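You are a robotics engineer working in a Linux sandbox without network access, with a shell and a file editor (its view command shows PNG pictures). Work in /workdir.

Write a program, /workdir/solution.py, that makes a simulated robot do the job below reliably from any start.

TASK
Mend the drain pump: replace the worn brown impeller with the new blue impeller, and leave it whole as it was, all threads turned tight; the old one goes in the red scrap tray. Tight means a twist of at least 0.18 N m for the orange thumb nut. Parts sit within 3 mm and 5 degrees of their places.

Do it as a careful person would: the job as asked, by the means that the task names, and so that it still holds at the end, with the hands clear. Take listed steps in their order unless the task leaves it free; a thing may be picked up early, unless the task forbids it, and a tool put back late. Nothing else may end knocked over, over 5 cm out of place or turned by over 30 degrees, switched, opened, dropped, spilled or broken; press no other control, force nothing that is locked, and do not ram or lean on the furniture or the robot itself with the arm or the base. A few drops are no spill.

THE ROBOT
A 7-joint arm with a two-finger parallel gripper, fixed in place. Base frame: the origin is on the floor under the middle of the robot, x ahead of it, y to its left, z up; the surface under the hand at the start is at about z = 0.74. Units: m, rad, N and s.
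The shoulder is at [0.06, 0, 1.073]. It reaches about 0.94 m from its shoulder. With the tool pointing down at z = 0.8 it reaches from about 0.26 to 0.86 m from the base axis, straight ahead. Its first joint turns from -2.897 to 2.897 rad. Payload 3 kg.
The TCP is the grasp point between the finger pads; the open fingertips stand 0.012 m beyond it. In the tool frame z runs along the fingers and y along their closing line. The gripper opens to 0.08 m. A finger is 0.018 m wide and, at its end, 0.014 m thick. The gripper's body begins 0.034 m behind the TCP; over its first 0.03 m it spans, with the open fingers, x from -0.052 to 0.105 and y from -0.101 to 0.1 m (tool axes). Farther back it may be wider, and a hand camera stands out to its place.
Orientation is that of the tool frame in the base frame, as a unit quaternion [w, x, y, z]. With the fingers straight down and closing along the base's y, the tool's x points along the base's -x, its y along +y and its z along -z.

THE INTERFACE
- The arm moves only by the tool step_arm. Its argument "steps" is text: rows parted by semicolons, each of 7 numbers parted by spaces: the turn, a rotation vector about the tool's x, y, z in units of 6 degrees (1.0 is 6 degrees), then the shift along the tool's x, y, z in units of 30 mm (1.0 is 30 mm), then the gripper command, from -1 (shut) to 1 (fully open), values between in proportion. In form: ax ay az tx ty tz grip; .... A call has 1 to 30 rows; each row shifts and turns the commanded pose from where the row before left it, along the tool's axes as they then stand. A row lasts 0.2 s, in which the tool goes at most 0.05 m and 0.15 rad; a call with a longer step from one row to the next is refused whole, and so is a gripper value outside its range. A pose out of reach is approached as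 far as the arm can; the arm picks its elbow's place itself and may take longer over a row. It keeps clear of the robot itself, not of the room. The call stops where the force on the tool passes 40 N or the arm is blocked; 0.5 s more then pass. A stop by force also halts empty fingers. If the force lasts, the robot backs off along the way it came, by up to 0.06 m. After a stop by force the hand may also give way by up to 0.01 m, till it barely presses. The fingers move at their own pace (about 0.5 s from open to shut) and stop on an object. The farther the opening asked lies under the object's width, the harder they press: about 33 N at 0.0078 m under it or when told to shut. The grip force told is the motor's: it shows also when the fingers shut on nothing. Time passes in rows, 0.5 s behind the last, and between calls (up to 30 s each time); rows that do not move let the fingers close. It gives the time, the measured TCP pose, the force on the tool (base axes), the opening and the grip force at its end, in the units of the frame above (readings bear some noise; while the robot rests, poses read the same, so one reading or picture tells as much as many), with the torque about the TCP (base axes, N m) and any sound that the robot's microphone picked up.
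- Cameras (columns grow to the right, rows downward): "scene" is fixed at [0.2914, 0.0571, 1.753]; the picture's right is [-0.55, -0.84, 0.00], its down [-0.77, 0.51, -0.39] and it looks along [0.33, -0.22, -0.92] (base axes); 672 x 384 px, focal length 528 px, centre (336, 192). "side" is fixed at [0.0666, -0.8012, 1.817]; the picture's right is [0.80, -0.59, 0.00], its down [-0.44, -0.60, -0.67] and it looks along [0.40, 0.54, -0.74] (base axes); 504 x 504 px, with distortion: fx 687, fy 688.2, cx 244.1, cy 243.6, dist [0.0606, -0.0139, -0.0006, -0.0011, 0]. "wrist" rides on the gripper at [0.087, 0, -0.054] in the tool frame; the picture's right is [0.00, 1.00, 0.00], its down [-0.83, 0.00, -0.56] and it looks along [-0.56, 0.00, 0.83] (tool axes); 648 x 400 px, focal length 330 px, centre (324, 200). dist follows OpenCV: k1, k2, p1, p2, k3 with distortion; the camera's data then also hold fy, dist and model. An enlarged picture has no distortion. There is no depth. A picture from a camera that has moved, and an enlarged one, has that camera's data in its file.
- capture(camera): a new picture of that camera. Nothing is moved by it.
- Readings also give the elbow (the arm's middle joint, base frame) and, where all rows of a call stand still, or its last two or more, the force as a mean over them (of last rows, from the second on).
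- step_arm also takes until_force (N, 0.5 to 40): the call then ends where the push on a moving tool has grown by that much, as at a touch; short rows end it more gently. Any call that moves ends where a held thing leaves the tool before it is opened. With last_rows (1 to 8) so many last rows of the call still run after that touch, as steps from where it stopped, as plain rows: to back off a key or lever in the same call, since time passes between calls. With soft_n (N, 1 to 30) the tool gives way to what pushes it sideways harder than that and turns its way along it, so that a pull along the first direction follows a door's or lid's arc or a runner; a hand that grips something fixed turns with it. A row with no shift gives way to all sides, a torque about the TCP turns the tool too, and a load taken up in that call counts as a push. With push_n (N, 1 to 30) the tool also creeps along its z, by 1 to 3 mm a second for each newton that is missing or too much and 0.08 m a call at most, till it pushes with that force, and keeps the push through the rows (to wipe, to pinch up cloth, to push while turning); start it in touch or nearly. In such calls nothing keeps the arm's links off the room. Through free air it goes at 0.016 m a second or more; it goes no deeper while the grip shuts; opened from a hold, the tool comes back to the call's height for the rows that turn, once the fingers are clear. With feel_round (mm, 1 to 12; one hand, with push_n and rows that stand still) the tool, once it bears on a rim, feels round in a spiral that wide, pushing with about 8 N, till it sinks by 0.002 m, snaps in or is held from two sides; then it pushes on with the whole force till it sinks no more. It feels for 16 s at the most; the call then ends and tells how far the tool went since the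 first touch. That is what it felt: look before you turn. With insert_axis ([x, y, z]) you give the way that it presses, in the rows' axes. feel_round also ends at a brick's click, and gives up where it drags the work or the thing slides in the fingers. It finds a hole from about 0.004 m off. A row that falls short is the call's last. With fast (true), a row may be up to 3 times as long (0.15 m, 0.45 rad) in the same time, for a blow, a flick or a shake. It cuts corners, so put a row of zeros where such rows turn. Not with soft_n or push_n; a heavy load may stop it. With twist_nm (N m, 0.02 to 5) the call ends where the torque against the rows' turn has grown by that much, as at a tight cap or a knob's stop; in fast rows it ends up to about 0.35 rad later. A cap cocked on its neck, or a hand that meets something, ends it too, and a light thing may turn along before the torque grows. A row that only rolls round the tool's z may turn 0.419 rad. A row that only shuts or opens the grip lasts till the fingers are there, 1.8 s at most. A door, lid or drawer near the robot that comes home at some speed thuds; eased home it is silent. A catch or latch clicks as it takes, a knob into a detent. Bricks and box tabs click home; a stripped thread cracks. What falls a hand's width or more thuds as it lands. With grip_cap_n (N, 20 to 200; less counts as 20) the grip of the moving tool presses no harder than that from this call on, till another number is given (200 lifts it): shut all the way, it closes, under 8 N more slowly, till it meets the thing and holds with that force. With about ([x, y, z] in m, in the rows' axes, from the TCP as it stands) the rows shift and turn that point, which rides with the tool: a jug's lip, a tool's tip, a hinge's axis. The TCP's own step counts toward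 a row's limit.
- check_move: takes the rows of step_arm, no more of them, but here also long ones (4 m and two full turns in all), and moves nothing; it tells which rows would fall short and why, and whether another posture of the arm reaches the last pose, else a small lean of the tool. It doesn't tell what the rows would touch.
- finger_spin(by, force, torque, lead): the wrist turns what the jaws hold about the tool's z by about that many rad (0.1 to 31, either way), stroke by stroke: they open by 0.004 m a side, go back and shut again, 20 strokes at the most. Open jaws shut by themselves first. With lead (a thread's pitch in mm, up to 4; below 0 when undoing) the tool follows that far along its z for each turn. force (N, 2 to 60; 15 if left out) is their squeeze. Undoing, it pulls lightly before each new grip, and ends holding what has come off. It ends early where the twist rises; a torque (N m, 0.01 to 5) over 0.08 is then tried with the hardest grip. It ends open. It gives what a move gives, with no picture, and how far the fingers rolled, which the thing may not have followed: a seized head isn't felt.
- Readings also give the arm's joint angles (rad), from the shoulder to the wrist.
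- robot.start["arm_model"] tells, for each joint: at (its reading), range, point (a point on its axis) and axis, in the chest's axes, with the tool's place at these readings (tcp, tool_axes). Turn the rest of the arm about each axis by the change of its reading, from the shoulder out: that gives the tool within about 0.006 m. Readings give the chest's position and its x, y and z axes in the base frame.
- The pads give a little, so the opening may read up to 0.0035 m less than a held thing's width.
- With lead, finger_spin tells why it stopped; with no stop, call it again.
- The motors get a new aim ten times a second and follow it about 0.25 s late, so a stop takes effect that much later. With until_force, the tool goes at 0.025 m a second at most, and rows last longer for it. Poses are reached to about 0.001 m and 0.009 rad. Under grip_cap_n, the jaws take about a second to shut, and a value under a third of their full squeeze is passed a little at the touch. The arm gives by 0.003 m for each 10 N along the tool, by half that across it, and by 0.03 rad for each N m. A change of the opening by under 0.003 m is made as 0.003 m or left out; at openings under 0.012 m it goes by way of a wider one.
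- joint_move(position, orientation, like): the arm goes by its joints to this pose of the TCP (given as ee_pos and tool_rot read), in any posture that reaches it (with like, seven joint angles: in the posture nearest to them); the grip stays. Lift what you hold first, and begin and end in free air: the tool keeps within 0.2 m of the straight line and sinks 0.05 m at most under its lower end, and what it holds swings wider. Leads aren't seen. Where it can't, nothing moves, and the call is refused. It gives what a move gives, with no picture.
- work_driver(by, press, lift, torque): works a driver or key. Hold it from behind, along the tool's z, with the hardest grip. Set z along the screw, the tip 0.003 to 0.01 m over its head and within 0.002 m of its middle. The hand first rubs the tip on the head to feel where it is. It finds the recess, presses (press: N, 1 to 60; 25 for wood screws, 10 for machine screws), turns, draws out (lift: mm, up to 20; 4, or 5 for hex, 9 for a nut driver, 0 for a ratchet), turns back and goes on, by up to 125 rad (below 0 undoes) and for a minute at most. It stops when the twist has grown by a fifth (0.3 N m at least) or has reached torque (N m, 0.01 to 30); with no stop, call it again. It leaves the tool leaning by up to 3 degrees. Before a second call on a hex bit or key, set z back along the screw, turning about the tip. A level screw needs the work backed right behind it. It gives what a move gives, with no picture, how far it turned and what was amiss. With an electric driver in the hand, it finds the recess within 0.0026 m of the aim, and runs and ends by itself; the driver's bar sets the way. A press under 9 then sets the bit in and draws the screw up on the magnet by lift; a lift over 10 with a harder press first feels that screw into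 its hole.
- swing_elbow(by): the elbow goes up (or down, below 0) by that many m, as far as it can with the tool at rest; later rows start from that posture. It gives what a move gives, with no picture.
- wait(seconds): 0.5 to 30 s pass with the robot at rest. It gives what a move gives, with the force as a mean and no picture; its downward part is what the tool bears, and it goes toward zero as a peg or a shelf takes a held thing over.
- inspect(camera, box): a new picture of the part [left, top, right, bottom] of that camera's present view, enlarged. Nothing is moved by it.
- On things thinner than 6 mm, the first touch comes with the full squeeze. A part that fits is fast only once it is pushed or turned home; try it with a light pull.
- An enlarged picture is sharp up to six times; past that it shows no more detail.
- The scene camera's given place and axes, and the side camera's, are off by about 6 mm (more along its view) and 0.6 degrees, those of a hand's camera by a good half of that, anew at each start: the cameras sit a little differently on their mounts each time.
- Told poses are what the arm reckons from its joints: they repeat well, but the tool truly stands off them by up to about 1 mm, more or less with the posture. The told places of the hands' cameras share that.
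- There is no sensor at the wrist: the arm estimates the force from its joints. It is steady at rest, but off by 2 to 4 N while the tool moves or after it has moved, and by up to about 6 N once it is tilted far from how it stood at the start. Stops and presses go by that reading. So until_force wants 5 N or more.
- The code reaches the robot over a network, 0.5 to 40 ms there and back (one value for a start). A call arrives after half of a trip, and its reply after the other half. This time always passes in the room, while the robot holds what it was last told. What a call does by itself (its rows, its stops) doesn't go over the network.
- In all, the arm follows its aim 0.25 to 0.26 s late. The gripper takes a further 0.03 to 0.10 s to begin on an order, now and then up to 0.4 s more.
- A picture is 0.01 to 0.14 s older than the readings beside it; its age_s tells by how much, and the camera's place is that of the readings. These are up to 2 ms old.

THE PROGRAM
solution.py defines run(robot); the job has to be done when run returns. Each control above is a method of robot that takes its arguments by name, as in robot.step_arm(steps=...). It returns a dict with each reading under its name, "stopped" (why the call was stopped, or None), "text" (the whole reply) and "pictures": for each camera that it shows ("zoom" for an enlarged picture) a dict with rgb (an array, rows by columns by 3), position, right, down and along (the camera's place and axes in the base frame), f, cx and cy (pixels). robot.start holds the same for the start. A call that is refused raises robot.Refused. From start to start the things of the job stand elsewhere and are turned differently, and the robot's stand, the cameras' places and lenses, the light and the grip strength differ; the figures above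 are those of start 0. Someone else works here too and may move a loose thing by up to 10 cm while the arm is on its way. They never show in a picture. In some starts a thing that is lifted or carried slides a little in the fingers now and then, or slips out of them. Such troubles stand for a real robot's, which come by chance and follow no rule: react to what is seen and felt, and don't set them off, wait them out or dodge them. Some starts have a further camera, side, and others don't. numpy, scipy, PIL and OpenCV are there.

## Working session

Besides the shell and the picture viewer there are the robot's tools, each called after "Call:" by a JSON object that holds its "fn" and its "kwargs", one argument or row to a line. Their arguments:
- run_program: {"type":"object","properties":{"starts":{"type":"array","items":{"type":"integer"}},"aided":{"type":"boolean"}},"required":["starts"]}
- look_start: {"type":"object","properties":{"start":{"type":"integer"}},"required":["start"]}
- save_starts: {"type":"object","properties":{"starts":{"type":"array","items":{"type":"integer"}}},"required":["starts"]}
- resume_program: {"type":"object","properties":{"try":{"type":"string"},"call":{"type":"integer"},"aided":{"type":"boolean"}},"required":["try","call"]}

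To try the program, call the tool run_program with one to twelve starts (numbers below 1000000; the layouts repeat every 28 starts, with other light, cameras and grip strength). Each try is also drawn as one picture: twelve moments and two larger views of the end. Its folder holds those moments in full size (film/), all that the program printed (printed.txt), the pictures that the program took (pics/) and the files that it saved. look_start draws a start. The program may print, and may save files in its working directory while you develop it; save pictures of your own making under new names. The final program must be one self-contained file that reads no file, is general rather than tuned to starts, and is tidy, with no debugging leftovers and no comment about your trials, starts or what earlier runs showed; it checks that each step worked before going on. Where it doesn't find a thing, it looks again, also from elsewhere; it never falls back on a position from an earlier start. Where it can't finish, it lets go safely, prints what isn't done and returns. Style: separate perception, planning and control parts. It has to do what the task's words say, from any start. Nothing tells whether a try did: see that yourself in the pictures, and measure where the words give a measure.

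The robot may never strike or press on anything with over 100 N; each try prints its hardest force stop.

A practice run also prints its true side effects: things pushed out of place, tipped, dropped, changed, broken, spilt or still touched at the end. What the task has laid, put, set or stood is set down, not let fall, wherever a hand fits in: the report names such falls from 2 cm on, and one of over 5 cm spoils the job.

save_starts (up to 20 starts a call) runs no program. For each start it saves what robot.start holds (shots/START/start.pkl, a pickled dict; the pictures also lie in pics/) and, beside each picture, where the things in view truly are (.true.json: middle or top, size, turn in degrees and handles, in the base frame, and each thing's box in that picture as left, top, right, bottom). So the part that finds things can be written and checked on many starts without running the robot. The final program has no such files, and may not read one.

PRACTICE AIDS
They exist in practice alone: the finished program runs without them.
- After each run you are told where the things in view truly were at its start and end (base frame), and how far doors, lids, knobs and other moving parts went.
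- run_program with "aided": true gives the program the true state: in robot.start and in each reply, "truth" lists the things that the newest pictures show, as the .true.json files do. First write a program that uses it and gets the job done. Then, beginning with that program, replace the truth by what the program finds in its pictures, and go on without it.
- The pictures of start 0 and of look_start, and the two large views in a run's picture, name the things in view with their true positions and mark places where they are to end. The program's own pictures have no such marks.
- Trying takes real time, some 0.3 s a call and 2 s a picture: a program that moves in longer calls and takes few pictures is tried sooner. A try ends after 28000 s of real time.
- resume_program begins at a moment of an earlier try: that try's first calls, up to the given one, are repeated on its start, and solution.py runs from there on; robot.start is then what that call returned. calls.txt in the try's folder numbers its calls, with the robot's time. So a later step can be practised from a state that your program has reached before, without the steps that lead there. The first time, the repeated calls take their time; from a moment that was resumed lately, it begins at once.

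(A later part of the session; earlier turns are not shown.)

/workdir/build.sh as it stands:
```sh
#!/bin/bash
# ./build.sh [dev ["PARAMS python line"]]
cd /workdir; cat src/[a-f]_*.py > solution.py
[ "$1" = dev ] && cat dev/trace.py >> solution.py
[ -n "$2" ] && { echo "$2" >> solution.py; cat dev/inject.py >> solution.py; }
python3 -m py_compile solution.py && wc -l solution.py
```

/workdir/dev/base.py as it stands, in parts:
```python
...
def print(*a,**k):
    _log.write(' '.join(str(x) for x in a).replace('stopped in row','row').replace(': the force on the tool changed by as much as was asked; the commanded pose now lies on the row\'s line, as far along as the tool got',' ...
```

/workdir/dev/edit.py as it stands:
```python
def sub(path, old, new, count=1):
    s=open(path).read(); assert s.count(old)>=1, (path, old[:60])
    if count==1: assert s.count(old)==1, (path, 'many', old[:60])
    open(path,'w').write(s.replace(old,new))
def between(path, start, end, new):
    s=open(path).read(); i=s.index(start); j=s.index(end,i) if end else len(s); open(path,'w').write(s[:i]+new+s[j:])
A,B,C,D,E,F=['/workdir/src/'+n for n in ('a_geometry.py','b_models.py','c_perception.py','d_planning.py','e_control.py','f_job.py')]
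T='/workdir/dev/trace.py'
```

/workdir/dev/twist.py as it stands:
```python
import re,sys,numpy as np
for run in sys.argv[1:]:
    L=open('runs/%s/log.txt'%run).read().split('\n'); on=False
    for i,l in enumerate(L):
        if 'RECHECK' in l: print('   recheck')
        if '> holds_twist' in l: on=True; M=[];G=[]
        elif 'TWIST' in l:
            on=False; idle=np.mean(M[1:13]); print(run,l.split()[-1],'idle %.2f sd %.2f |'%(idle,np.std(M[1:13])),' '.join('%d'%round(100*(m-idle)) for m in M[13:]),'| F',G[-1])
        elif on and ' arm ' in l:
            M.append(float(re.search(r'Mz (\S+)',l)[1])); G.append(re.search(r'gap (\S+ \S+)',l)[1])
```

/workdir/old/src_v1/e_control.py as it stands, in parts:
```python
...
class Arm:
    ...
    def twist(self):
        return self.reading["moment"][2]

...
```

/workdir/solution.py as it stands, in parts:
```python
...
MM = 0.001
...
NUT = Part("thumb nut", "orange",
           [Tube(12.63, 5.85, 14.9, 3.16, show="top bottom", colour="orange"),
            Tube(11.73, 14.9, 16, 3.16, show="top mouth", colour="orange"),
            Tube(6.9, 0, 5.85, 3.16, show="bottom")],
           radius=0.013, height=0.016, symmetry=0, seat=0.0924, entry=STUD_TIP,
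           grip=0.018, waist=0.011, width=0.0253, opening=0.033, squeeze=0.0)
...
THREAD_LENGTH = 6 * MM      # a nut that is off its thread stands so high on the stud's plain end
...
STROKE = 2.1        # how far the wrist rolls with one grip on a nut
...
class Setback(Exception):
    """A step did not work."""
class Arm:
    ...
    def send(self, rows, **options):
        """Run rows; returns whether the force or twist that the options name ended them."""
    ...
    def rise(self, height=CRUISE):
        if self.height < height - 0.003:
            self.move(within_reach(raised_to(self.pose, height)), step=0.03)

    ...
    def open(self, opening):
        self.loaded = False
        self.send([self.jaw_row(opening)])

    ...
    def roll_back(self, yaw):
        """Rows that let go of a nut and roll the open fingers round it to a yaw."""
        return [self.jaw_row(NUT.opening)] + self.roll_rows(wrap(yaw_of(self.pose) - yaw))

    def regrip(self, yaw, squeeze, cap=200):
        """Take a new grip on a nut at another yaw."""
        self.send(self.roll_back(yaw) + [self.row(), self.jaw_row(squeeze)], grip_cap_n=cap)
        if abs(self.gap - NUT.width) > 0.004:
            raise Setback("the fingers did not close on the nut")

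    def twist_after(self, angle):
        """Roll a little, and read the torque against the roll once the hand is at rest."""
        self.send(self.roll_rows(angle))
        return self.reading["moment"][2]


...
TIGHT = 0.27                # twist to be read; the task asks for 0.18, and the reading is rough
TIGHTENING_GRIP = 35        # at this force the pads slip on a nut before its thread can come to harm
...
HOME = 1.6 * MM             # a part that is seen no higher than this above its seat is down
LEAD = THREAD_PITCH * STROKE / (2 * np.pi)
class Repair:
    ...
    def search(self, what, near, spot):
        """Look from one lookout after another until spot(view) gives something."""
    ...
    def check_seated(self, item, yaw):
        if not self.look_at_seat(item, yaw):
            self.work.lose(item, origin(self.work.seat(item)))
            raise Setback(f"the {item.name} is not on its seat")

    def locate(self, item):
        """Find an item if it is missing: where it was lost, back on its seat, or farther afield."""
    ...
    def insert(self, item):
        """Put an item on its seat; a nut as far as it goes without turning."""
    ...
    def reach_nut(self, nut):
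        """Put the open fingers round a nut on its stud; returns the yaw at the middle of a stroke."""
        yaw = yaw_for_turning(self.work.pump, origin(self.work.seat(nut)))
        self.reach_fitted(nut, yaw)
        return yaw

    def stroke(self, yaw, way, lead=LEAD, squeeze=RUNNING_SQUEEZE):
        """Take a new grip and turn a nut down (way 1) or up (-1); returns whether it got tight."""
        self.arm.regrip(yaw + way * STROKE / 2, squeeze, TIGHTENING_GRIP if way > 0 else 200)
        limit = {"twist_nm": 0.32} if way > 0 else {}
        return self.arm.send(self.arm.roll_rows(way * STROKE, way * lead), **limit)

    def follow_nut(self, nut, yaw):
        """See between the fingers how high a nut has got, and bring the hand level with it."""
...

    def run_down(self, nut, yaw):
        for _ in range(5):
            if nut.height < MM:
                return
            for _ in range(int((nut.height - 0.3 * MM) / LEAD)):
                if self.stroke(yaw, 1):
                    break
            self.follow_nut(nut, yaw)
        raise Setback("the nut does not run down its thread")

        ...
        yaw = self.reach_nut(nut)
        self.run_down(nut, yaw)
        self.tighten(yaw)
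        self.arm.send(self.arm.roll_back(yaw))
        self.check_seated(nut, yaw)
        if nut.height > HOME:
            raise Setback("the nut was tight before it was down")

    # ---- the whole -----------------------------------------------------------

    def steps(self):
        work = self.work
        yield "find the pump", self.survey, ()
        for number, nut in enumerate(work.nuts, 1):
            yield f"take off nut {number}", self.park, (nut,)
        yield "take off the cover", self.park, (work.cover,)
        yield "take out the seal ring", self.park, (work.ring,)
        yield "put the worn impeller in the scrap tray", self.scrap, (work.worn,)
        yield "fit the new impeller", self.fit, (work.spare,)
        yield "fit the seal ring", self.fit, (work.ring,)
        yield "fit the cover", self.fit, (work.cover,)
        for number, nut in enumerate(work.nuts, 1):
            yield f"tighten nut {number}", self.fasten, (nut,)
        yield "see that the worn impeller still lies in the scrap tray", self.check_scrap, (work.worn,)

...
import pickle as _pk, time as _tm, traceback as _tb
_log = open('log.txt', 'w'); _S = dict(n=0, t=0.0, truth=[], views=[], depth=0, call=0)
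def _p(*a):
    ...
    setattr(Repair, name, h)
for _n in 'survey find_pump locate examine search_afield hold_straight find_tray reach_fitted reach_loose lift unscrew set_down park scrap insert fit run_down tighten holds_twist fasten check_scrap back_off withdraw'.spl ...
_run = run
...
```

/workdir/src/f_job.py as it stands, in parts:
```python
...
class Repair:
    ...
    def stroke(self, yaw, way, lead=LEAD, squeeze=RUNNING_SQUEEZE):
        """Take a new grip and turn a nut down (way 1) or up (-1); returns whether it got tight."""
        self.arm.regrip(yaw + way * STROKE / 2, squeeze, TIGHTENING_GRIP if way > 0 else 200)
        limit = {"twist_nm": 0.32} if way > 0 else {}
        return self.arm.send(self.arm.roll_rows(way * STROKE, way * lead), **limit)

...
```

```bash
cd /workdir && python3 - <<'E'
exec(open('/workdir/dev/edit.py').read())
s=open(F).read()
a=s.index("    def run_down(self, nut, yaw):"); b=s.index("    # ---- the whole ---")
s=s[:a]+'''    def screw_on(self, nut):
        """Put a nut on its stud and run it down to the cover, without clamping that yet."""
        self.locate(nut)
        if not nut.fitted or nut.height > THREAD_LENGTH + HOME:
            self.insert(nut)
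        yaw = self.reach_nut(nut)
        for _ in range(5):
            if nut.height < HOME:
                return self.arm.rise()
            way_to_go = THREAD_LENGTH if nut.height > THREAD_LENGTH - HOME else nut.height - 0.5 * MM
            for _ in range(round(way_to_go / LEAD)):
                if self.stroke(yaw, 1):
                    break
            self.follow_nut(nut, yaw)
        raise Setback("the nut does not run down its thread")

    def holds_twist(self, yaw):
        """Measure the twist on a nut in small steps, against the readings of the same roll in the air."""
        arm = self.arm
        arm.send(arm.roll_back(yaw + STROKE / 2))
        idle = np.mean([arm.twist_after(STROKE / 12) for _ in range(8)])
        arm.regrip(yaw + STROKE / 2, NUT.squeeze, TIGHTENING_GRIP)
        twists = []
        while len(twists) < 24:
            twists.append(arm.twist_after(STROKE / 32) - idle)
            if len(twists) >= 3 and np.mean(twists[-3:]) > TIGHT:
                return True
        return False

    def nip_up(self, nut):
        """Give a nut one stroke; returns whether it is tight after that."""
        self.locate(nut)
        if not nut.fitted or nut.height > HOME:
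            self.screw_on(nut)
        yaw = self.reach_nut(nut)
        tight = self.stroke(yaw, 1, lead=0.0, squeeze=NUT.squeeze) and self.holds_twist(yaw)
        self.arm.send(self.arm.roll_back(yaw))
        self.check_seated(nut, yaw)
        return tight and nut.height < HOME

    def tighten(self):
        """Go round the nuts until all are tight twice over, for tightening one may ease the others."""
        tight_in_a_row = 0
        for nut in self.work.nuts * 10:
            tight_in_a_row = tight_in_a_row + 1 if self.nip_up(nut) else 0
            if tight_in_a_row == 2 * len(self.work.nuts):
                return
        raise Setback("the nuts do not get tight")

'''+s[b:]
open(F,'w').write(s)
sub(F,'''            yield f"tighten nut {number}", self.fasten, (nut,)
''','''            yield f"screw on nut {number}", self.screw_on, (nut,)
        yield "tighten the nuts", self.tighten, ()
''')
sub(T,"insert fit run_down tighten holds_twist fasten","insert fit screw_on nip_up tighten holds_twist")
E
sed -i 's/M\[1:13\]/M[1:9]/g; s/M\[13:\]/M[9:]/' dev/twist.py
cat > dev/turns.py <<'E'
import sys,numpy as np,re
for run in sys.argv[1:]:
    L=open('runs/%s/log.txt'%run).read().split('\n'); on=False; q=None; held=False; N=[]; out=[]
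    for l in L:
        if '> screw_on' in l: on=True
        if ' arm ' in l:
            qq=float(re.search(r'q7 (\S+)',l)[1]); g=float(re.search(r'gap \S+ (\S+)',l)[1]); pos=np.array(eval(re.search(r'(\[[^\]]*\]) F',l)[1]))
            n=next((n for n in N if np.hypot(*(n['p']-pos[:2]))<.012),None)
            if n and held and g>5 and 'grip_cap' not in l: n['est']+=np.degrees(qq-q)*1.1; 
            if n and 'torque grew' in l: n['ev']+='s'
            q=qq; held=g>5
        if 'TWIST' in l and n: n['ev']+=l.split()[-1][0]
        if 'SEAT thumb' in l and on and '[(' in l:
            T=eval(l[l.index('[('):])
            for t in T:
                n=next((n for n in N if np.hypot(*(n['p']-t[0][:2]))<.012),None)
                if n is None and np.hypot(*(np.array(t[0][:2])-pos[:2]))<.01 and t[0][2]>.835: n=dict(p=np.array(t[0][:2]),y=t[1],est=0,tot=0,ev='',log=[]); N.append(n)
                if n and t[0][2]>.835:
                    d=-(t[1]-n['y']); d+=360*round((n['est']-20*bool(n['ev'])-d)/360); n['tot']+=d; n['y']=t[1]; n['est']=0
                    if abs(d)>3 or n['ev']: n['log'].append('%d%s'%(n['tot'],n['ev'])); n['ev']=''
    print(run,' | '.join(' '.join(n['log']) for n in N))
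E
./build.sh dev "SEED=1; DROP_NUT=0; DROP_COVER=0; DROP_RING=0; DROP_IMP=0; AIM_ERROR=.2; RECHECK=False" && python3 - <<'E'
import ast,builtins
src=open('/workdir/solution.py').read(); t=ast.parse(src)
ns={}; exec(compile(src.replace("_log = open('log.txt', 'w')","_log=None"),'s','exec'),ns); print('ok')
E
```

```text
2007 solution.py
ok
```

```bash
cd /workdir && python3 - <<'E'
exec(open('/workdir/dev/edit.py').read())
sub(F,'''        """Give a nut one stroke; returns whether it is tight after that."""''','''        """Turn a nut on a little; returns whether it is tight after that."""''')
sub(F,'''        tight = self.stroke(yaw, 1, lead=0.0, squeeze=NUT.squeeze) and self.holds_twist(yaw)
''','''        self.stroke(yaw, 0.5, lead=0.0, squeeze=NUT.squeeze)
        tight = self.holds_twist(yaw)
''')
sub(F,'''        """Take a new grip and turn a nut down (way 1) or up (-1); returns whether it got tight."""''','''        """Take a new grip and turn a nut so many strokes down, or up if below 0; returns whether it got tight."""''')
E
./build.sh dev "SEED=1; DROP_NUT=0; DROP_COVER=0; DROP_RING=0; DROP_IMP=0; AIM_ERROR=.2; RECHECK=False"
```

```text
2008 solution.py
```

Call:
{"fn": "run_program", "kwargs": {
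  "starts": [0,1,2,8,9,14,18,21,23,25,6,13],
  "aided": true
}}

```text
start 0: the program ran to its end; ended at 1682 s after 1295 calls; force stops 0; side effects: none; picture: runs/017_start0/film.png
truly, at the start (base frame, m): pump body middle [0.57, -0.104, 0.79], turned -123.0 degrees; blue impeller middle [0.632, 0.212, 0.761], turned 21.0 degrees; seal ring middle [0.57, -0.104, 0.819], turned -123.0 degrees; pump cover middle [0.581, -0.111, 0.846], turned -123.0 degrees; orange thumb nut middle [0.613, -0.132, 0.84], turned -123.0 degrees; orange thumb nut middle [0.572, -0.052, 0.84], turned -123.0 degrees; orange thumb nut middle [0.523, -0.128, 0.84], turned -123.0 degrees; scrap top [0.632, -0.363, 0.744], turned -113.0 degrees
truly, at the end (base frame, m): pump body middle [0.57, -0.103, 0.79], turned -123.0 degrees; blue impeller middle [0.57, -0.103, 0.815], turned 176.0 degrees; pump cover middle [0.581, -0.11, 0.846], turned -124.0 degrees; orange thumb nut middle [0.613, -0.131, 0.84], turned -84.0 degrees; orange thumb nut middle [0.573, -0.051, 0.84], turned -47.0 degrees; orange thumb nut middle [0.523, -0.127, 0.84], turned 178.0 degrees; worn brown impeller middle [0.634, -0.364, 0.761], turned -119.0 degrees; scrap top [0.632, -0.363, 0.744], turned -113.0 degrees; red scrap tray middle [0.632, -0.363, 0.754], turned -113.0 degrees; yellow t-shirt middle [0.868, -0.47, 0.776], its own corners (two of the hem, then the upper outer ends) [[0.789, -0.475, 0.745], [0.861, -0.467, 0.745], [0.917, -0.569, 0.745], [0.813, -0.393, 0.745]], the middle of its top edge [0.952, -0.493, 0.749], 20% lying open; blue washing tub middle [0.865, -0.48, 0.782], turned -90.0 degrees; pump leaflet middle [0.884, -0.081, 0.873], turned -98.0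 degrees
The impeller is replaced, the nuts are tight and the worn impeller is in the scrap tray.

start 1: the program ran to its end; ended at 1418 s after 978 calls; force stops 0; side effects: none; picture: runs/017_start1/film.png
truly, at the start (base frame, m): pump body middle [0.35, 0.605, 0.79], turned -21.0 degrees; blue impeller middle [-0.022, 0.642, 0.761], turned 28.0 degrees; pump cover middle [0.355, 0.617, 0.846], turned -21.0 degrees; orange thumb nut middle [0.369, 0.653, 0.84], turned -21.0 degrees; orange thumb nut middle [0.298, 0.597, 0.84], turned -21.0 degrees; orange thumb nut middle [0.382, 0.564, 0.84], turned -21.0 degrees; scrap top [0.592, 0.667, 0.744], turned 10.0 degrees
truly, at the end (base frame, m): pump body middle [0.349, 0.604, 0.79], turned -23.0 degrees; blue impeller middle [0.349, 0.604, 0.815], turned 27.0 degrees; pump cover middle [0.354, 0.617, 0.846], turned -23.0 degrees; orange thumb nut middle [0.369, 0.652, 0.84], turned 29.0 degrees; orange thumb nut middle [0.298, 0.597, 0.84], turned 81.0 degrees; orange thumb nut middle [0.381, 0.563, 0.84], turned 145.0 degrees; worn brown impeller middle [0.57, 0.646, 0.761], turned -53.0 degrees; scrap top [0.592, 0.667, 0.744], turned 10.0 degrees; red scrap tray middle [0.592, 0.667, 0.754], turned 10.0 degrees; yellow t-shirt middle [0.671, 0.918, 0.776], its own corners (two of the hem, then the upper outer ends) [[0.675, 0.839, 0.745], [0.667, 0.911, 0.745], [0.769, 0.967, 0.745], [0.594, 0.863, 0.745]], the middle of its top edge [0.694, 1.002, 0.749], 20% lying open; blue washing tub middle [0.68, 0.915, 0.782], turned 0.0 degrees; pump leaflet middle [0.271, 0.93, 0.873], turned 0.0 degrees
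The impeller is replaced, the nuts are tight and the worn impeller is in the scrap tray.

start 2: the program ran to its end; ended at 1418 s after 978 calls; force stops 0; side effects: none; picture: runs/017_start2/film.png
truly, at the start (base frame, m): pump body middle [0.618, 0.017, 0.79], turned -109.0 degrees; blue impeller middle [0.633, 0.237, 0.761], turned 91.0 degrees; seal ring middle [0.618, 0.017, 0.819], turned -109.0 degrees; pump cover middle [0.63, 0.012, 0.846], turned -109.0 degrees; orange thumb nut middle [0.667, 0.0, 0.84], turned -109.0 degrees; orange thumb nut middle [0.607, 0.068, 0.84], turned -109.0 degrees; orange thumb nut middle [0.578, -0.018, 0.84], turned -109.0 degrees; scrap top [0.639, -0.366, 0.744], turned -111.0 degrees
truly, at the end (base frame, m): pump body middle [0.615, 0.017, 0.79], turned -109.0 degrees; blue impeller middle [0.615, 0.017, 0.815], turned 61.0 degrees; seal ring middle [0.615, 0.017, 0.819], turned -90.0 degrees; pump cover middle [0.627, 0.013, 0.846], turned -109.0 degrees; orange thumb nut middle [0.664, 0.001, 0.84], turned -41.0 degrees; orange thumb nut middle [0.605, 0.068, 0.84], turned -16.0 degrees; orange thumb nut middle [0.576, -0.017, 0.84], turned 146.0 degrees; worn brown impeller middle [0.64, -0.367, 0.761], turned -180.0 degrees; scrap top [0.639, -0.366, 0.744], turned -111.0 degrees; red scrap tray middle [0.639, -0.366, 0.754], turned -111.0 degrees; yellow t-shirt middle [0.868, -0.47, 0.776], its own corners (two of the hem, then the upper outer ends) [[0.789, -0.475, 0.745], [0.861, -0.467, 0.745], [0.917, -0.569, 0.745], [0.813, -0.393, 0.745]], the middle of its top edge [0.952, -0.493, 0.749], 20% lying open; blue washing tub middle [0.865, -0.48, 0.782], turned -90.0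 degrees; pump leaflet middle [0.868, -0.038, 0.873], turned -88.0 degrees
The impeller is replaced, the nuts are tight and the worn impeller is in the scrap tray.

start 8: the program ran to its end; ended at 978 s after 648 calls; force stops 0; side effects: none; picture: runs/017_start8/film.png
truly, at the start (base frame, m): pump body middle [0.229, 0.704, 0.79], turned 40.0 degrees; blue impeller middle [-0.097, 0.763, 0.761], turned 116.0 degrees; seal ring middle [0.229, 0.704, 0.819], turned 40.0 degrees; pump cover middle [0.22, 0.714, 0.846], turned 40.0 degrees; orange thumb nut middle [0.195, 0.743, 0.84], turned 40.0 degrees; orange thumb nut middle [0.211, 0.655, 0.84], turned 40.0 degrees; orange thumb nut middle [0.28, 0.713, 0.84], turned 40.0 degrees; scrap top [0.473, 0.757, 0.744], turned -1.0 degrees
truly, at the end (base frame, m): pump body middle [-0.049, 0.778, 0.797], turned 51.0 degrees; blue impeller middle [-0.029, 0.589, 0.757], turned 18.0 degrees; seal ring middle [0.045, 0.642, 0.747], turned 19.0 degrees; pump cover middle [0.357, 0.564, 0.759], turned -10.0 degrees; orange thumb nut middle [0.158, 0.539, 0.748], turned 4.0 degrees; orange thumb nut middle [0.234, 0.524, 0.748], turned 173.0 degrees; orange thumb nut middle [0.097, 0.582, 0.748], turned -87.0 degrees; worn brown impeller middle [0.451, 0.746, 0.761], turned -49.0 degrees; scrap top [0.473, 0.757, 0.744], turned -1.0 degrees; spares tray middle [-0.193, 0.749, 0.748], turned 16.0 degrees
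Stopped: the pump was not where it had been. Not done: fit the new impeller; fit the seal ring; fit the cover; screw on nut 1; screw on nut 2; screw on nut 3; tighten the nuts; see that the worn impeller still lies in the scrap tray.

start 9: the program ran to its end; ended at 1363 s after 951 calls; force stops 0; side effects: none; picture: runs/017_start9/film.png
truly, at the start (base frame, m): pump body middle [0.185, 0.601, 0.79], turned 26.0 degrees; blue impeller middle [-0.093, 0.688, 0.761], turned 77.0 degrees; seal ring middle [0.185, 0.601, 0.819], turned 26.0 degrees; pump cover middle [0.179, 0.613, 0.846], turned 26.0 degrees; orange thumb nut middle [0.162, 0.648, 0.84], turned 26.0 degrees; orange thumb nut middle [0.156, 0.558, 0.84], turned 26.0 degrees; orange thumb nut middle [0.237, 0.598, 0.84], turned 26.0 degrees; scrap top [0.539, 0.733, 0.744], turned -36.0 degrees; spares tray middle [-0.061, 0.661, 0.748], turned -4.0 degrees
truly, at the end (base frame, m): pump body middle [0.184, 0.6, 0.79], turned 26.0 degrees; blue impeller middle [0.184, 0.6, 0.815], turned 176.0 degrees; seal ring middle [0.185, 0.6, 0.819], turned 8.0 degrees; pump cover middle [0.178, 0.611, 0.846], turned 26.0 degrees; orange thumb nut middle [0.162, 0.647, 0.84], turned 85.0 degrees; orange thumb nut middle [0.155, 0.557, 0.84], turned -66.0 degrees; orange thumb nut middle [0.236, 0.596, 0.84], turned 25.0 degrees; worn brown impeller middle [0.531, 0.715, 0.761], turned -40.0 degrees; scrap top [0.539, 0.733, 0.744], turned -36.0 degrees; red scrap tray middle [0.539, 0.733, 0.754], turned -36.0 degrees; yellow t-shirt middle [0.621, 0.968, 0.776], its own corners (two of the hem, then the upper outer ends) [[0.626, 0.889, 0.745], [0.617, 0.961, 0.745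], [0.72, 1.017, 0.745], [0.544, 0.913, 0.745]], the middle of its top edge [0.644, 1.052, 0.749], 20% lying open; blue washing tub middle [0.63, 0.965, 0.782], turned 0.0 degrees
The impeller is replaced, the nuts are tight and the worn impeller is in the scrap tray.

start 14: the program ran to its end; ended at 1398 s after 998 calls; force stops 0; side effects: none; picture: runs/017_start14/film.png
truly, at the start (base frame, m): pump body middle [0.097, 0.746, 0.79], turned -11.0 degrees; blue impeller middle [-0.141, 0.742, 0.761], turned -13.0 degrees; pump cover middle [0.1, 0.759, 0.846], turned -11.0 degrees; orange thumb nut middle [0.108, 0.797, 0.84], turned -11.0 degrees; orange thumb nut middle [0.048, 0.729, 0.84], turned -11.0 degrees; orange thumb nut middle [0.136, 0.711, 0.84], turned -11.0 degrees; scrap top [0.486, 0.666, 0.744], turned 22.0 degrees; red scrap tray middle [0.486, 0.666, 0.754], turned 22.0 degrees
truly, at the end (base frame, m): pump body middle [0.097, 0.747, 0.79], turned -12.0 degrees; blue impeller middle [0.098, 0.747, 0.815], turned 48.0 degrees; pump cover middle [0.1, 0.76, 0.846], turned -12.0 degrees; orange thumb nut middle [0.108, 0.798, 0.84], turned 88.0 degrees; orange thumb nut middle [0.048, 0.73, 0.84], turned 58.0 degrees; orange thumb nut middle [0.136, 0.712, 0.84], turned -95.0 degrees; worn brown impeller middle [0.469, 0.643, 0.761], turned -59.0 degrees; scrap top [0.486, 0.666, 0.744], turned 22.0 degrees; red scrap tray middle [0.486, 0.666, 0.754], turned 22.0 degrees; yellow t-shirt middle [0.571, 0.968, 0.776], its own corners (two of the hem, then the upper outer ends) [[0.576, 0.889, 0.745], [0.567, 0.961, 0.745], [0.67, 1.017, 0.745], [0.494, 0.913, 0.745]], the middle of its top edge [0.594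, 1.052, 0.749], 20% lying open; blue washing tub middle [0.58, 0.965, 0.782], turned 0.0 degrees
The impeller is replaced, the nuts are tight and the worn impeller is in the scrap tray.

start 18: the program ran to its end; ended at 1562 s after 1151 calls; force stops 0; side effects: none; picture: runs/017_start18/film.png
truly, at the start (base frame, m): pump body middle [0.639, -0.032, 0.79], turned -82.0 degrees; blue impeller middle [0.638, 0.16, 0.761], turned 77.0 degrees; seal ring middle [0.639, -0.032, 0.819], turned -82.0 degrees; pump cover middle [0.652, -0.03, 0.846], turned -82.0 degrees; orange thumb nut middle [0.69, -0.025, 0.84], turned -82.0 degrees; orange thumb nut middle [0.607, 0.009, 0.84], turned -82.0 degrees; orange thumb nut middle [0.62, -0.081, 0.84], turned -82.0 degrees; worn brown impeller middle [0.639, -0.032, 0.815], turned -82.0 degrees; scrap top [0.606, -0.361, 0.744], turned -107.0 degrees; spares tray middle [0.61, 0.165, 0.748], turned -90.0 degrees
truly, at the end (base frame, m): pump body middle [0.64, -0.031, 0.79], turned -82.0 degrees; blue impeller middle [0.639, -0.031, 0.815], turned -22.0 degrees; seal ring middle [0.639, -0.031, 0.819], turned -81.0 degrees; pump cover middle [0.652, -0.028, 0.846], turned -82.0 degrees; orange thumb nut middle [0.691, -0.024, 0.84], turned -38.0 degrees; orange thumb nut middle [0.608, 0.01, 0.84], turned 26.0 degrees; orange thumb nut middle [0.62, -0.079, 0.84], turned -22.0 degrees; worn brown impeller middle [0.604, -0.359, 0.761], turned -170.0 degrees; scrap top [0.606, -0.361, 0.744], turned -107.0 degrees; red scrap tray middle [0.606, -0.361, 0.754], turned -107.0 degrees; yellow t-shirt middle [0.868, -0.521, 0.776], its own corners (two of the hem, then the upper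 outer ends) [[0.789, -0.525, 0.745], [0.861, -0.517, 0.745], [0.917, -0.619, 0.745], [0.813, -0.444, 0.745]], the middle of its top edge [0.952, -0.544, 0.749], 20% lying open; blue washing tub middle [0.865, -0.53, 0.782], turned -90.0 degrees; pump leaflet middle [0.898, -0.083, 0.873], turned -85.0 degrees
The impeller is replaced, the nuts are tight and the worn impeller is in the scrap tray.

start 21: the program ran to its end; ended at 1737 s after 1336 calls; force stops 0; side effects: none; picture: runs/017_start21/film.png
truly, at the start (base frame, m): pump body middle [0.619, -0.182, 0.79], turned -109.0 degrees; blue impeller middle [0.567, 0.125, 0.761], turned 102.0 degrees; seal ring middle [0.619, -0.182, 0.819], turned -109.0 degrees; pump cover middle [0.631, -0.186, 0.846], turned -109.0 degrees; orange thumb nut middle [0.668, -0.199, 0.84], turned -109.0 degrees; orange thumb nut middle [0.608, -0.131, 0.84], turned -109.0 degrees; orange thumb nut middle [0.579, -0.216, 0.84], turned -109.0 degrees; scrap top [0.606, -0.425, 0.744], turned -98.0 degrees; red scrap tray middle [0.606, -0.425, 0.754], turned -98.0 degrees
truly, at the end (base frame, m): pump body middle [0.618, -0.182, 0.79], turned -108.0 degrees; blue impeller middle [0.619, -0.182, 0.815], turned 11.0 degrees; seal ring middle [0.618, -0.181, 0.819], turned -108.0 degrees; pump cover middle [0.632, -0.186, 0.846], turned -108.0 degrees; orange thumb nut middle [0.668, -0.198, 0.84], turned 3.0 degrees; orange thumb nut middle [0.608, -0.131, 0.84], turned 18.0 degrees; orange thumb nut middle [0.58, -0.216, 0.84], turned 18.0 degrees; worn brown impeller middle [0.607, -0.423, 0.761], turned -170.0 degrees; scrap top [0.606, -0.425, 0.744], turned -98.0 degrees; red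 scrap tray middle [0.606, -0.425, 0.754], turned -98.0 degrees; yellow t-shirt middle [0.868, -0.521, 0.776], its own corners (two of the hem, then the upper outer ends) [[0.789, -0.525, 0.745], [0.861, -0.517, 0.745], [0.917, -0.619, 0.745], [0.813, -0.444, 0.745]], the middle of its top edge [0.952, -0.544, 0.749], 20% lying open; blue washing tub middle [0.865, -0.53, 0.782], turned -90.0 degrees; pump leaflet middle [0.863, -0.123, 0.873], turned -88.0 degrees
The impeller is replaced, the nuts are tight and the worn impeller is in the scrap tray.

start 23: the program ran to its end; ended at 1387 s after 946 calls; force stops 0; side effects: none; picture: runs/017_start23/film.png
truly, at the start (base frame, m): pump body middle [0.591, -0.06, 0.79], turned -86.0 degrees; blue impeller middle [0.634, 0.094, 0.761], turned -50.0 degrees; seal ring middle [0.591, -0.06, 0.819], turned -86.0 degrees; pump cover middle [0.604, -0.059, 0.846], turned -86.0 degrees; orange thumb nut middle [0.643, -0.056, 0.84], turned -86.0 degrees; orange thumb nut middle [0.562, -0.016, 0.84], turned -86.0 degrees; orange thumb nut middle [0.568, -0.106, 0.84], turned -86.0 degrees; worn brown impeller middle [0.591, -0.06, 0.815], turned -86.0 degrees; scrap top [0.573, -0.452, 0.744], turned -122.0 degrees; spares tray middle [0.61, 0.115, 0.748], turned -90.0 degrees
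truly, at the end (base frame, m): pump body middle [0.59, -0.059, 0.79], turned -87.0 degrees; blue impeller middle [0.59, -0.059, 0.815], turned -157.0 degrees; seal ring middle [0.59, -0.058, 0.819], turned -78.0 degrees; pump cover middle [0.603, -0.058, 0.846], turned -87.0 degrees; orange thumb nut middle [0.642, -0.056, 0.84], turned -20.0 degrees; orange thumb nut middle [0.561, -0.015, 0.84], turned 2.0 degrees; orange thumb nut middle [0.566, -0.105, 0.84], turned -76.0 degrees; worn brown impeller middle [0.573, -0.452, 0.761], turned -170.0 degrees; scrap top [0.573, -0.452, 0.744], turned -122.0 degrees; red scrap tray middle [0.573, -0.452, 0.754], turned -122.0 degrees; yellow t-shirt middle [0.868, -0.571, 0.776], its own corners (two of the hem, then the upper outer ends) [[0.789, -0.575, 0.745], [0.861, -0.567, 0.745], [0.917, -0.669, 0.745], [0.813, -0.494, 0.745]], the middle of its top edge [0.952, -0.594, 0.749], 20% lying open; blue washing tub middle [0.865, -0.58, 0.782], turned -90.0 degrees
The impeller is replaced, the nuts are tight and the worn impeller is in the scrap tray.

start 25: the program ran to its end; ended at 1355 s after 917 calls; force stops 0; side effects: none; picture: runs/017_start25/film.png
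truly, at the start (base frame, m): pump body middle [0.657, -0.007, 0.79], turned -114.0 degrees; blue impeller middle [0.639, 0.168, 0.761], turned -116.0 degrees; seal ring middle [0.657, -0.007, 0.819], turned -114.0 degrees; pump cover middle [0.669, -0.012, 0.846], turned -114.0 degrees; orange thumb nut middle [0.705, -0.028, 0.84], turned -114.0 degrees; orange thumb nut middle [0.652, 0.045, 0.84], turned -114.0 degrees; orange thumb nut middle [0.615, -0.037, 0.84], turned -114.0 degrees; scrap top [0.595, -0.384, 0.744], turned -104.0 degrees; spares tray middle [0.608, 0.213, 0.748], turned -94.0 degrees
truly, at the end (base frame, m): pump body middle [0.656, -0.007, 0.79], turned -114.0 degrees; blue impeller middle [0.656, -0.006, 0.815], turned 86.0 degrees; seal ring middle [0.656, -0.006, 0.819], turned -126.0 degrees; pump cover middle [0.669, -0.012, 0.846], turned -114.0 degrees; orange thumb nut middle [0.704, -0.028, 0.84], turned -6.0 degrees; orange thumb nut middle [0.65, 0.045, 0.84], turned -21.0 degrees; orange thumb nut middle [0.614, -0.037, 0.84], turned 174.0 degrees; worn brown impeller middle [0.596, -0.383, 0.761], turned 172.0 degrees; scrap top [0.595, -0.384, 0.744], turned -104.0 degrees; red scrap tray middle [0.595, -0.384, 0.754], turned -104.0 degrees; yellow t-shirt middle [0.868, -0.47, 0.776], its own corners (two of the hem, then the upper outer ends) [[0.789, -0.475, 0.745], [0.861, -0.467, 0.745], [0.917, -0.569, 0.745], [0.813, -0.393, 0.745]], the middle of its top edge [0.952, -0.493, 0.749], 20% lying open; blue washing tub middle [0.865, -0.48, 0.782], turned -90.0 degrees; pump leaflet middle [0.9, -0.095, 0.873], turned -86.0 degrees
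The impeller is replaced, the nuts are tight and the worn impeller is in the scrap tray.

start 6: the program ran to its end; ended at 1445 s after 966 calls; force stops 0; side effects: none; picture: runs/017_start6/film.png
truly, at the start (base frame, m): pump body middle [0.509, -0.223, 0.79], turned -87.0 degrees; blue impeller middle [0.588, 0.021, 0.761], turned 156.0 degrees; seal ring middle [0.509, -0.223, 0.819], turned -87.0 degrees; pump cover middle [0.522, -0.222, 0.846], turned -87.0 degrees; orange thumb nut middle [0.561, -0.22, 0.84], turned -87.0 degrees; orange thumb nut middle [0.481, -0.179, 0.84], turned -87.0 degrees; orange thumb nut middle [0.485, -0.269, 0.84], turned -87.0 degrees; worn brown impeller middle [0.509, -0.223, 0.815], turned -87.0 degrees; scrap top [0.667, -0.463, 0.744], turned -92.0 degrees; spares tray middle [0.596, 0.061, 0.748], turned -91.0 degrees
truly, at the end (base frame, m): pump body middle [0.508, -0.223, 0.79], turned -89.0 degrees; blue impeller middle [0.508, -0.223, 0.815], turned 80.0 degrees; pump cover middle [0.521, -0.222, 0.846], turned -89.0 degrees; orange thumb nut middle [0.56, -0.222, 0.84], turned -67.0 degrees; orange thumb nut middle [0.481, -0.178, 0.84], turned -169.0 degrees; orange thumb nut middle [0.482, -0.268, 0.84], turned -167.0 degrees; worn brown impeller middle [0.665, -0.457, 0.761], turned -150.0 degrees; scrap top [0.667, -0.463, 0.744], turned -92.0 degrees; red scrap tray middle [0.667, -0.463, 0.754], turned -92.0 degrees; pump leaflet middle [0.88, -0.235, 0.873], turned -97.0 degrees; yellow t-shirt middle [0.868, -0.621, 0.776], its own corners (two of the hem, then the upper outer ends) [[0.789, -0.625, 0.745], [0.861, -0.617, 0.745], [0.917, -0.719, 0.745], [0.813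, -0.544, 0.745]], the middle of its top edge [0.952, -0.644, 0.749], 20% lying open; blue washing tub middle [0.865, -0.63, 0.782], turned -90.0 degrees
The impeller is replaced, the nuts are tight and the worn impeller is in the scrap tray.

start 13: the program ran to its end; ended at 1834 s after 1341 calls; force stops 0; side effects: none; picture: runs/017_start13/film.png
truly, at the start (base frame, m): pump body middle [0.281, 0.587, 0.79], turned -13.0 degrees; blue impeller middle [-0.02, 0.61, 0.761], turned -160.0 degrees; seal ring middle [0.281, 0.587, 0.819], turned -13.0 degrees; pump cover middle [0.284, 0.6, 0.846], turned -13.0 degrees; orange thumb nut middle [0.293, 0.637, 0.84], turned -13.0 degrees; orange thumb nut middle [0.231, 0.572, 0.84], turned -13.0 degrees; orange thumb nut middle [0.319, 0.551, 0.84], turned -13.0 degrees; worn brown impeller middle [0.281, 0.587, 0.815], turned -13.0 degrees; scrap top [0.539, 0.652, 0.744], turned 34.0 degrees
truly, at the end (base frame, m): pump body middle [0.281, 0.586, 0.79], turned -15.0 degrees; blue impeller middle [0.282, 0.585, 0.815], turned 176.0 degrees; seal ring middle [0.281, 0.585, 0.819], turned -14.0 degrees; pump cover middle [0.286, 0.599, 0.846], turned -15.0 degrees; orange thumb nut middle [0.295, 0.636, 0.84], turned 105.0 degrees; orange thumb nut middle [0.231, 0.572, 0.84], turned 139.0 degrees; orange thumb nut middle [0.318, 0.549, 0.839], turned 86.0 degrees; worn brown impeller middle [0.527, 0.625, 0.761], turned -44.0 degrees; scrap top [0.539, 0.652, 0.744], turned 34.0 degrees; red scrap tray middle [0.539, 0.652, 0.754], turned 34.0 degrees; yellow t-shirt middle [0.671, 0.918, 0.776], its own corners (two of the hem, then the upper outer ends) [[0.675, 0.839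, 0.745], [0.667, 0.911, 0.745], [0.769, 0.967, 0.745], [0.594, 0.863, 0.745]], the middle of its top edge [0.694, 1.002, 0.749], 20% lying open; blue washing tub middle [0.68, 0.915, 0.782], turned 0.0 degrees; pump leaflet middle [0.255, 0.936, 0.873], turned 4.0 degrees
The impeller is replaced, the nuts are tight and the worn impeller is in the scrap tray.
```

```bash
cd /workdir; cp solution.py old/solution_017.py; for d in runs/017_start*; do echo == $d; grep -h '!!\|FEEL\|EXAMINE' $d/log.txt | cut -c1-150; done; python3 dev/turns.py $(cd runs; ls -d 017_start* | grep -v start8)
```

```text
== runs/017_start0
== runs/017_start1
 630.8 c395 !! SETBACK in insert the new impeller has slid in the fingers [([0.348, 0.602, 0.901], -11.0, 0)]
 651.0 c415 !! SETBACK in reach_loose the new impeller is not between the fingers [([0.24, 0.697, 0.757], 49.0, 0)]
 669.5 c430 EXAMINE new impeller True [241.1 697.0 740.0 y48.4 t0.0] [([0.24, 0.697, 0.757], 49.0, 0)]
== runs/017_start13
 559.0 c326 !! SETBACK in lift the load slipped out of the fingers [([0.281, 0.587, 0.819], -13.0, 0)]
 576.2 c341 EXAMINE seal ring True [281.4 586.9 811.9 y0.1 t0.5] [([0.281, 0.587, 0.819], -13.0, 0)]
 702.4 c450 !! SETBACK in insert the load slipped out of the fingers [([0.185, 0.434, 0.757], -161.0, 0)]
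 719.2 c464 EXAMINE new impeller False  [([0.185, 0.434, 0.757], -161.0, 0)]
 749.2 c479 EXAMINE new impeller False  [([0.185, 0.434, 0.757], -161.0, 0)]
 795.0 c504 EXAMINE new impeller False  [([0.185, 0.434, 0.757], -161.0, 0)]
 828.6 c522 !! SETBACK in search_afield the hand does not get to its place [([0.185, 0.434, 0.757], -161.0, 0)]
 846.2 c537 EXAMINE new impeller True [185.9 434.6 740.0 y20.0 t0.0] [([0.185, 0.434, 0.757], -161.0, 0)]
 917.7 c592 !! INJECT aim seal ring [-0.6 -1.9  0. ]
 932.3 c601 FEEL stopped in row 2: it sank and bears again, or is held from two sides; the commanded pose is now the measured one | t: 932.3 / ee_pos:
1126.0 c735 !! INJECT aim thumb nut [0.9 1.3 0. ]
1141.6 c744 FEEL stopped in row 2: it sank and bears again, or is held from two sides; the commanded pose is now the measured one | t: 1141.6 / ee_pos
== runs/017_start14
 713.7 c476 !! SETBACK in hold_straight the load slipped out of the fingers [([0.093, 0.568, 0.748], 54.0, 0), ([0.022, 0.584, 0.748], -79.0, 0), ([0.
 731.7 c491 EXAMINE thumb nut True [92.4 568.1 740.0 y-0.3 t0.0] [([0.093, 0.568, 0.748], 54.0, 0), ([0.022, 0.584, 0.748], -79.0, 0), ([0.164, 0.578,
== runs/017_start18
 720.4 c463 !! INJECT aim seal ring [-1.4 -0.5  0. ]
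 784.0 c523 !! INJECT aim thumb nut [ 0.  -1.6  0. ]
 800.6 c532 FEEL stopped in row 2: it sank and bears again, or is held from two sides; the commanded pose is now the measured one | t: 800.6 / ee_pos:
== runs/017_start2
 567.5 c324 !! SETBACK in lift the load slipped out of the fingers [([0.616, 0.017, 0.819], -108.0, 0)]
 584.1 c339 EXAMINE seal ring True [616.2 17.3 811.5 y0.0 t0.6] [([0.616, 0.017, 0.819], -108.0, 0)]
== runs/017_start21
 625.4 c385 !! SETBACK in insert the new impeller has slid in the fingers [([0.615, -0.181, 0.901], 7.0, 1)]
== runs/017_start23
1046.5 c670 !! INJECT aim thumb nut [-0.4 -2.4  0. ]
1064.0 c679 FEEL stopped in row 2: it sank and bears again, or is held from two sides; the commanded pose is now the measured one | t: 1064.0 / ee_pos
== runs/017_start25
 865.7 c550 !! INJECT aim thumb nut [-0.2  1.3  0. ]
 877.3 c555 FEEL stopped in row 2: it sank and bears again, or is held from two sides; the commanded pose is now the measured one | t: 877.3 / ee_pos:
1011.8 c633 !! INJECT aim thumb nut [-0.6  2.3  0. ]
1024.1 c639 FEEL stopped in row 2: it sank and bears again, or is held from two sides; the commanded pose is now the measured one | t: 1024.1 / ee_pos
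== runs/017_start6
 575.8 c330 !! SETBACK in lift the load slipped out of the fingers [([0.509, -0.223, 0.819], -87.0, 0)]
 593.6 c345 EXAMINE seal ring True [509.7 -223.1 810.3 y0.1 t0.7] [([0.509, -0.223, 0.819], -87.0, 0)]
 743.1 c469 FEEL stopped in row 2: it sank and bears again, or is held from two sides; the commanded pose is now the measured one | t: 743.1 / ee_pos:
 945.1 c605 !! INJECT aim thumb nut [ 1.7 -0.1  0. ]
 968.0 c614 FEEL stopped in row 2: it sank and bears again, or is held from two sides; the commanded pose is now the measured one | t: 968.0 / ee_pos:
1126.0 c701 FEEL stopped in row 2: it sank and bears again, or is held from two sides; the commanded pose is now the measured one | t: 1126.0 / ee_pos
== runs/017_start8
 566.8 c327 !! SETBACK in lift the load slipped out of the fingers [([0.229, 0.705, 0.819], 41.0, 0)]
 585.6 c342 EXAMINE seal ring True [228.2 704.5 811.6 y0.0 t0.3] [([0.229, 0.705, 0.819], 41.0, 0)]
 699.3 c434 FEEL stopped in row 2: it sank and bears again, or is held from two sides; the commanded pose is now the measured one | t: 699.3 / ee_pos:
 713.8 c445 !! SETBACK in fit the pump was not where it had been [([0.206, 0.605, 1.065], 0.0, 8)]
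 724.5 c454 !! SETBACK in fit the pump was not where it had been [([-0.06, 0.61, 1.064], 25.0, 12)]
 748.6 c472 !! SETBACK in fit the pump was not where it had been [([0.073, 0.76, 1.063], -175.0, 14)]
 766.4 c484 !! SETBACK in fit the pump was not where it had been [([-0.032, 0.682, 1.063], -65.0, 15)]
 772.1 c489 !! SETBACK in fit the new impeller is not on its seat [([0.051, 0.791, 0.897], 2.0, 14)]
 788.4 c503 EXAMINE new impeller False  [([0.057, 0.76, 1.062], -174.0, 15)]
 800.9 c512 !! SETBACK in locate the pump was not where it had been [([-0.047, 0.777, 0.821], 116.0, 5)]
 818.5 c525 EXAMINE new impeller False  [([-0.047, 0.777, 0.821], 116.0, 5)]
 837.5 c540 EXAMINE new impeller True [-48.4 777.9 804.4 y26.4 t5.1] [([-0.047, 0.777, 0.821], 116.0, 5)]
 883.8 c572 !! SETBACK in insert the pump was not where it had been [([-0.143, 0.66, 1.062], -81.0, 0)]
 906.9 c587 !! SETBACK in insert the pump was not where it had been [([0.401, 0.61, 1.056], 48.0, 0)]
 948.5 c625 !! SETBACK in insert the pump was not where it had been [([-0.078, 0.605, 1.062], 3.0, 1)]
 959.5 c634 !! SETBACK in insert the pump was not where it had been [([0.031, 0.621, 1.063], -9.0, 1)]
== runs/017_start9
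 691.0 c455 !! INJECT aim cover [1.5 0.4 0. ]
 715.5 c462 FEEL None | t: 715.5 / ee_pos: [0.1838, 0.6001, 0.8526] / tool_rot: [-0.001, 0.844, -0.536, 0.004] / ft_force: [12.4, 1.1, 8.3] / mean for
 747.2 c491 !! INJECT aim thumb nut [-0.9 -1.1  0. ]
 889.6 c579 !! INJECT aim thumb nut [-1.  -1.2  0. ]
017_start0 2158s 2234T 2245sT 2247sT 2257sT 2260sT | 1253s 2215 2270T 2274sT 2276sT 2278sT 2279sT | 176s 601s 1803 1953F 2104F 2229F 2240sT 2244sT
017_start1 2166 2247T 2256sT | 2159 2238T 2255sT | 2164 2226sT 2244sT
017_start13 1871s 2027F 2163F 2181sT 2217sT | 453s 1771 1922F 2073F 2069 2139T 2195sT | 2157 2308F 2316sT 2318sT
017_start14 1379s 1978 2128F 2224T 2245sT | 2162 2270T 2278sT | 2161 2233T 2249sT
017_start18 2164 2270sT 2274sF 2275sT 2277sT | 2160 2232sT 2245sT 2254sT | 2114s 2202sT 2212sT 2229sT
017_start2 2162 2264T 2265sT | 2151 2248T 2258sT | 2154 2233sT 2251sT
017_start21 322s 1300s 1903 2053F 2188F 2229sT 2241sT 2248sT | 179s 1673s 1825F 1970F 2120F 2209T 2224sT | 2083s 2232F 2276T 2282sT 2282sT
017_start23 2156 2230T 2245sT | 2163 2243sT 2246sT | 2150 2220T 2252sT
017_start25 2156 2247T 2263sT | 2160 2239T 2253sT | 2160 2225T 2239sT
017_start6 2152 2263sT 2274sT | 2163 2235T 2250sT | 2152 2223T 2243sT
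017_start9 2147 2254T 2260sT | 2164 2225sT 2247sT | 2154 2241T 2259sT
```

```bash
cd /workdir && awk '{n=substr($2,2)+0} n>=418 && n<=446' runs/017_start8/log.txt | grep -v "  look\|track" | cut -c1-215 | sed 's/ q7 [-0-9.]* el [-0-9.]*//'; grep FEEL runs/017_start8/log.txt | cut -c100-600
```

```text
 674.7 c418     arm 3  [-0.1002, 0.7618, 0.8038] F [-0.2, 2.3, 0.0] Mz -0.09 gap 0.0127 40.3 
 676.2 c419     arm 4  [-0.0995, 0.7619, 0.9154] F [0.3, 1.6, -0.4] Mz -0.19 gap 0.0127 41.4 
 676.2 c420    LOAD new impeller True [ 0.47  0.3  -1.03] tilt [-0.  0.] [([-0.096, 0.763, 0.901], 116.0, 0)]
 679.4 c421     arm 9  [0.2271, 0.7061, 0.914] F [-1.1, 1.0, -0.6] Mz -0.08 gap 0.0127 41.4 
 680.8 c422     arm 1  [0.2301, 0.7051, 0.9148] F [-0.6, 1.0, -1.1] Mz -0.09 gap 0.0127 40.7 
 680.8 c423    LOAD new impeller True [ 0.61  0.33 -1.26] tilt [0.1 0.1] [([0.232, 0.703, 0.901], 50.0, 0)]
 680.8 c423    PUMP True [228.4 704.3 740.0 y40.5 t0.0] [([0.229, 0.704, 0.79], 40.0, 0)]
 682.5 c424     arm 4  [0.2278, 0.7042, 0.8653] F [-0.1, 2.0, 0.3] Mz -0.09 gap 0.0127 41.0 
 682.5 c425    LOAD new impeller True [ 0.7   0.37 -1.03] tilt [0.2 0.2] [([0.23, 0.702, 0.852], 50.0, 0)]
 682.5 c425    PUMP True [229.0 704.1 740.0 y40.6 t0.0] [([0.229, 0.704, 0.79], 40.0, 0)]
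 683.5 c426     arm 1  [0.2285, 0.7047, 0.8567] F [-0.9, 1.8, -0.1] Mz 0.05 gap 0.0127 41.6 
 684.6 c427     arm 3  [0.2291, 0.7049, 0.8556] F [-0.8, 1.6, 0.2] Mz -0.02 gap 0.0127 40.9 
 685.7 c428     arm 3  [0.2291, 0.7049, 0.8555] F [-0.4, 0.7, -1.0] Mz -0.07 gap 0.0127 40.9 
 686.8 c429     arm 3  [0.2291, 0.7052, 0.8568] F [0.5, 2.5, 1.2] Mz -0.09 gap 0.0127 41.1 
 688.0 c430     arm 3  [0.2285, 0.704, 0.8555] F [-0.2, 2.9, 1.5] Mz -0.1 gap 0.0127 40.5 
 690.1 c431     arm 18 {'until_force': 5} [0.2282, 0.7044, 0.8492] F [0.9, 2.0, 2.8] Mz -0.15 gap 0.0127 41.2 STOP stopped in row 8: the force on the tool changed by as much as was aske
 690.9 c432     arm 1  [0.2285, 0.7037, 0.8521] F [-1.2, 1.7, -0.5] Mz -0.11 gap 0.0127 41.1 
 692.4 c433     arm 15 {'until_force': 5} [0.229, 0.7044, 0.8492] F [0.2, 2.3, 1.3] Mz -0.03 gap 0.0127 41.1 STOP stopped in row 5: the force on the tool changed by as much as was aske
 699.3 c434     arm 2 {'push_n': 8, 'feel_round': 3} [0.2263, 0.7057, 0.829] F [-1.5, 2.2, 0.2] Mz 0.05 gap 0.0129 40.4 STOP stopped in row 2: it sank and bears again, or is held from two sides; 
 699.3 c434 FEEL stopped in row 2: it sank and bears again, or is held from two sides; the commanded pose is now the measured one | t: 699.3 / ee_pos: [0.2263, 0.7057, 0.829] / tool_rot: [-0.004, 0.908, -0.418, 0.01
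 704.8 c435     arm 1  [0.2268, 0.7053, 0.8289] F [1.6, -0.8, -0.7] Mz 0.12 gap 0.0193 0.0 
 706.0 c436     arm 3  [0.227, 0.7051, 0.8524] F [0.4, -0.1, -18.2] Mz -0.1 gap 0.0196 0.0 
 706.7 c437     arm 1  [0.2262, 0.7064, 0.8588] F [0.8, 1.6, -19.6] Mz -0.09 gap 0.0196 0.0 
 707.6 c438     arm 2  [0.2266, 0.7049, 0.915] F [-0.9, 2.2, -19.3] Mz -0.19 gap 0.0196 0.1 
 708.3 c439     arm 1  [0.2284, 0.7054, 0.9155] F [-0.1, 3.9, -17.3] Mz 0.01 gap 0.0196 0.0 
 709.1 c440     arm 1  [0.2296, 0.7039, 0.9148] F [-0.4, 0.0, -15.5] Mz -0.07 gap 0.0196 0.0 
 709.1 c441    PUMP False [229.0 704.1 740.0 y40.6 t0.0] [([0.228, 0.706, 0.876], 41.0, 8)]
 709.1 c441 > find_pump 
 711.1 c442     arm 6  [0.2302, 0.704, 1.079] F [0.4, 1.6, -19.4] Mz -0.11 gap 0.0196 0.1 
 713.0 c443     arm 7  [0.204, 0.6045, 1.08] F [-0.3, 1.0, -17.3] Mz -0.02 gap 0.0196 0.0 
 713.8 c444     arm 1  [0.2056, 0.6046, 1.0802] F [0.2, 0.3, -17.3] Mz -0.01 gap 0.0196 0.2 
 713.8 c445     spot_pump 19 [-136.2 994.9 740.0 y163.1 t0.0] e0.58 c1.00 1.1s
 713.8 c445 !! SETBACK in fit the pump was not where it had been [([0.206, 0.605, 1.065], 0.0, 8)]
 713.8 c445 > back_off 
 715.6 c446     arm 1  [0.2056, 0.6046, 1.0804] F [0.2, 0.1, -17.0] Mz 0.0 gap 0.0196 0.0 
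 715.6 c446 > fit new impeller
d pose is now the measured one | t: 699.3 / ee_pos: [0.2263, 0.7057, 0.829] / tool_rot: [-0.004, 0.908, -0.418, 0.012] / ft_force: [-1.5, 2.2, 0.2] / mean force: [0.0, 2.22, 6.32] / moment: [-0.06, -0.31, 0.05] / finger_gap: 0.0129 / grip_force: 40.4 / joint angles: [1.421, 0.845, -0.099, 1.433, 0.063, 0.864, -0.965] / elbow: [0.111, 0.2861, 1.2211] / joints allow a turn about the tool's z of: [3.316, -2.967] / the tool went since the first touch: [-0
```

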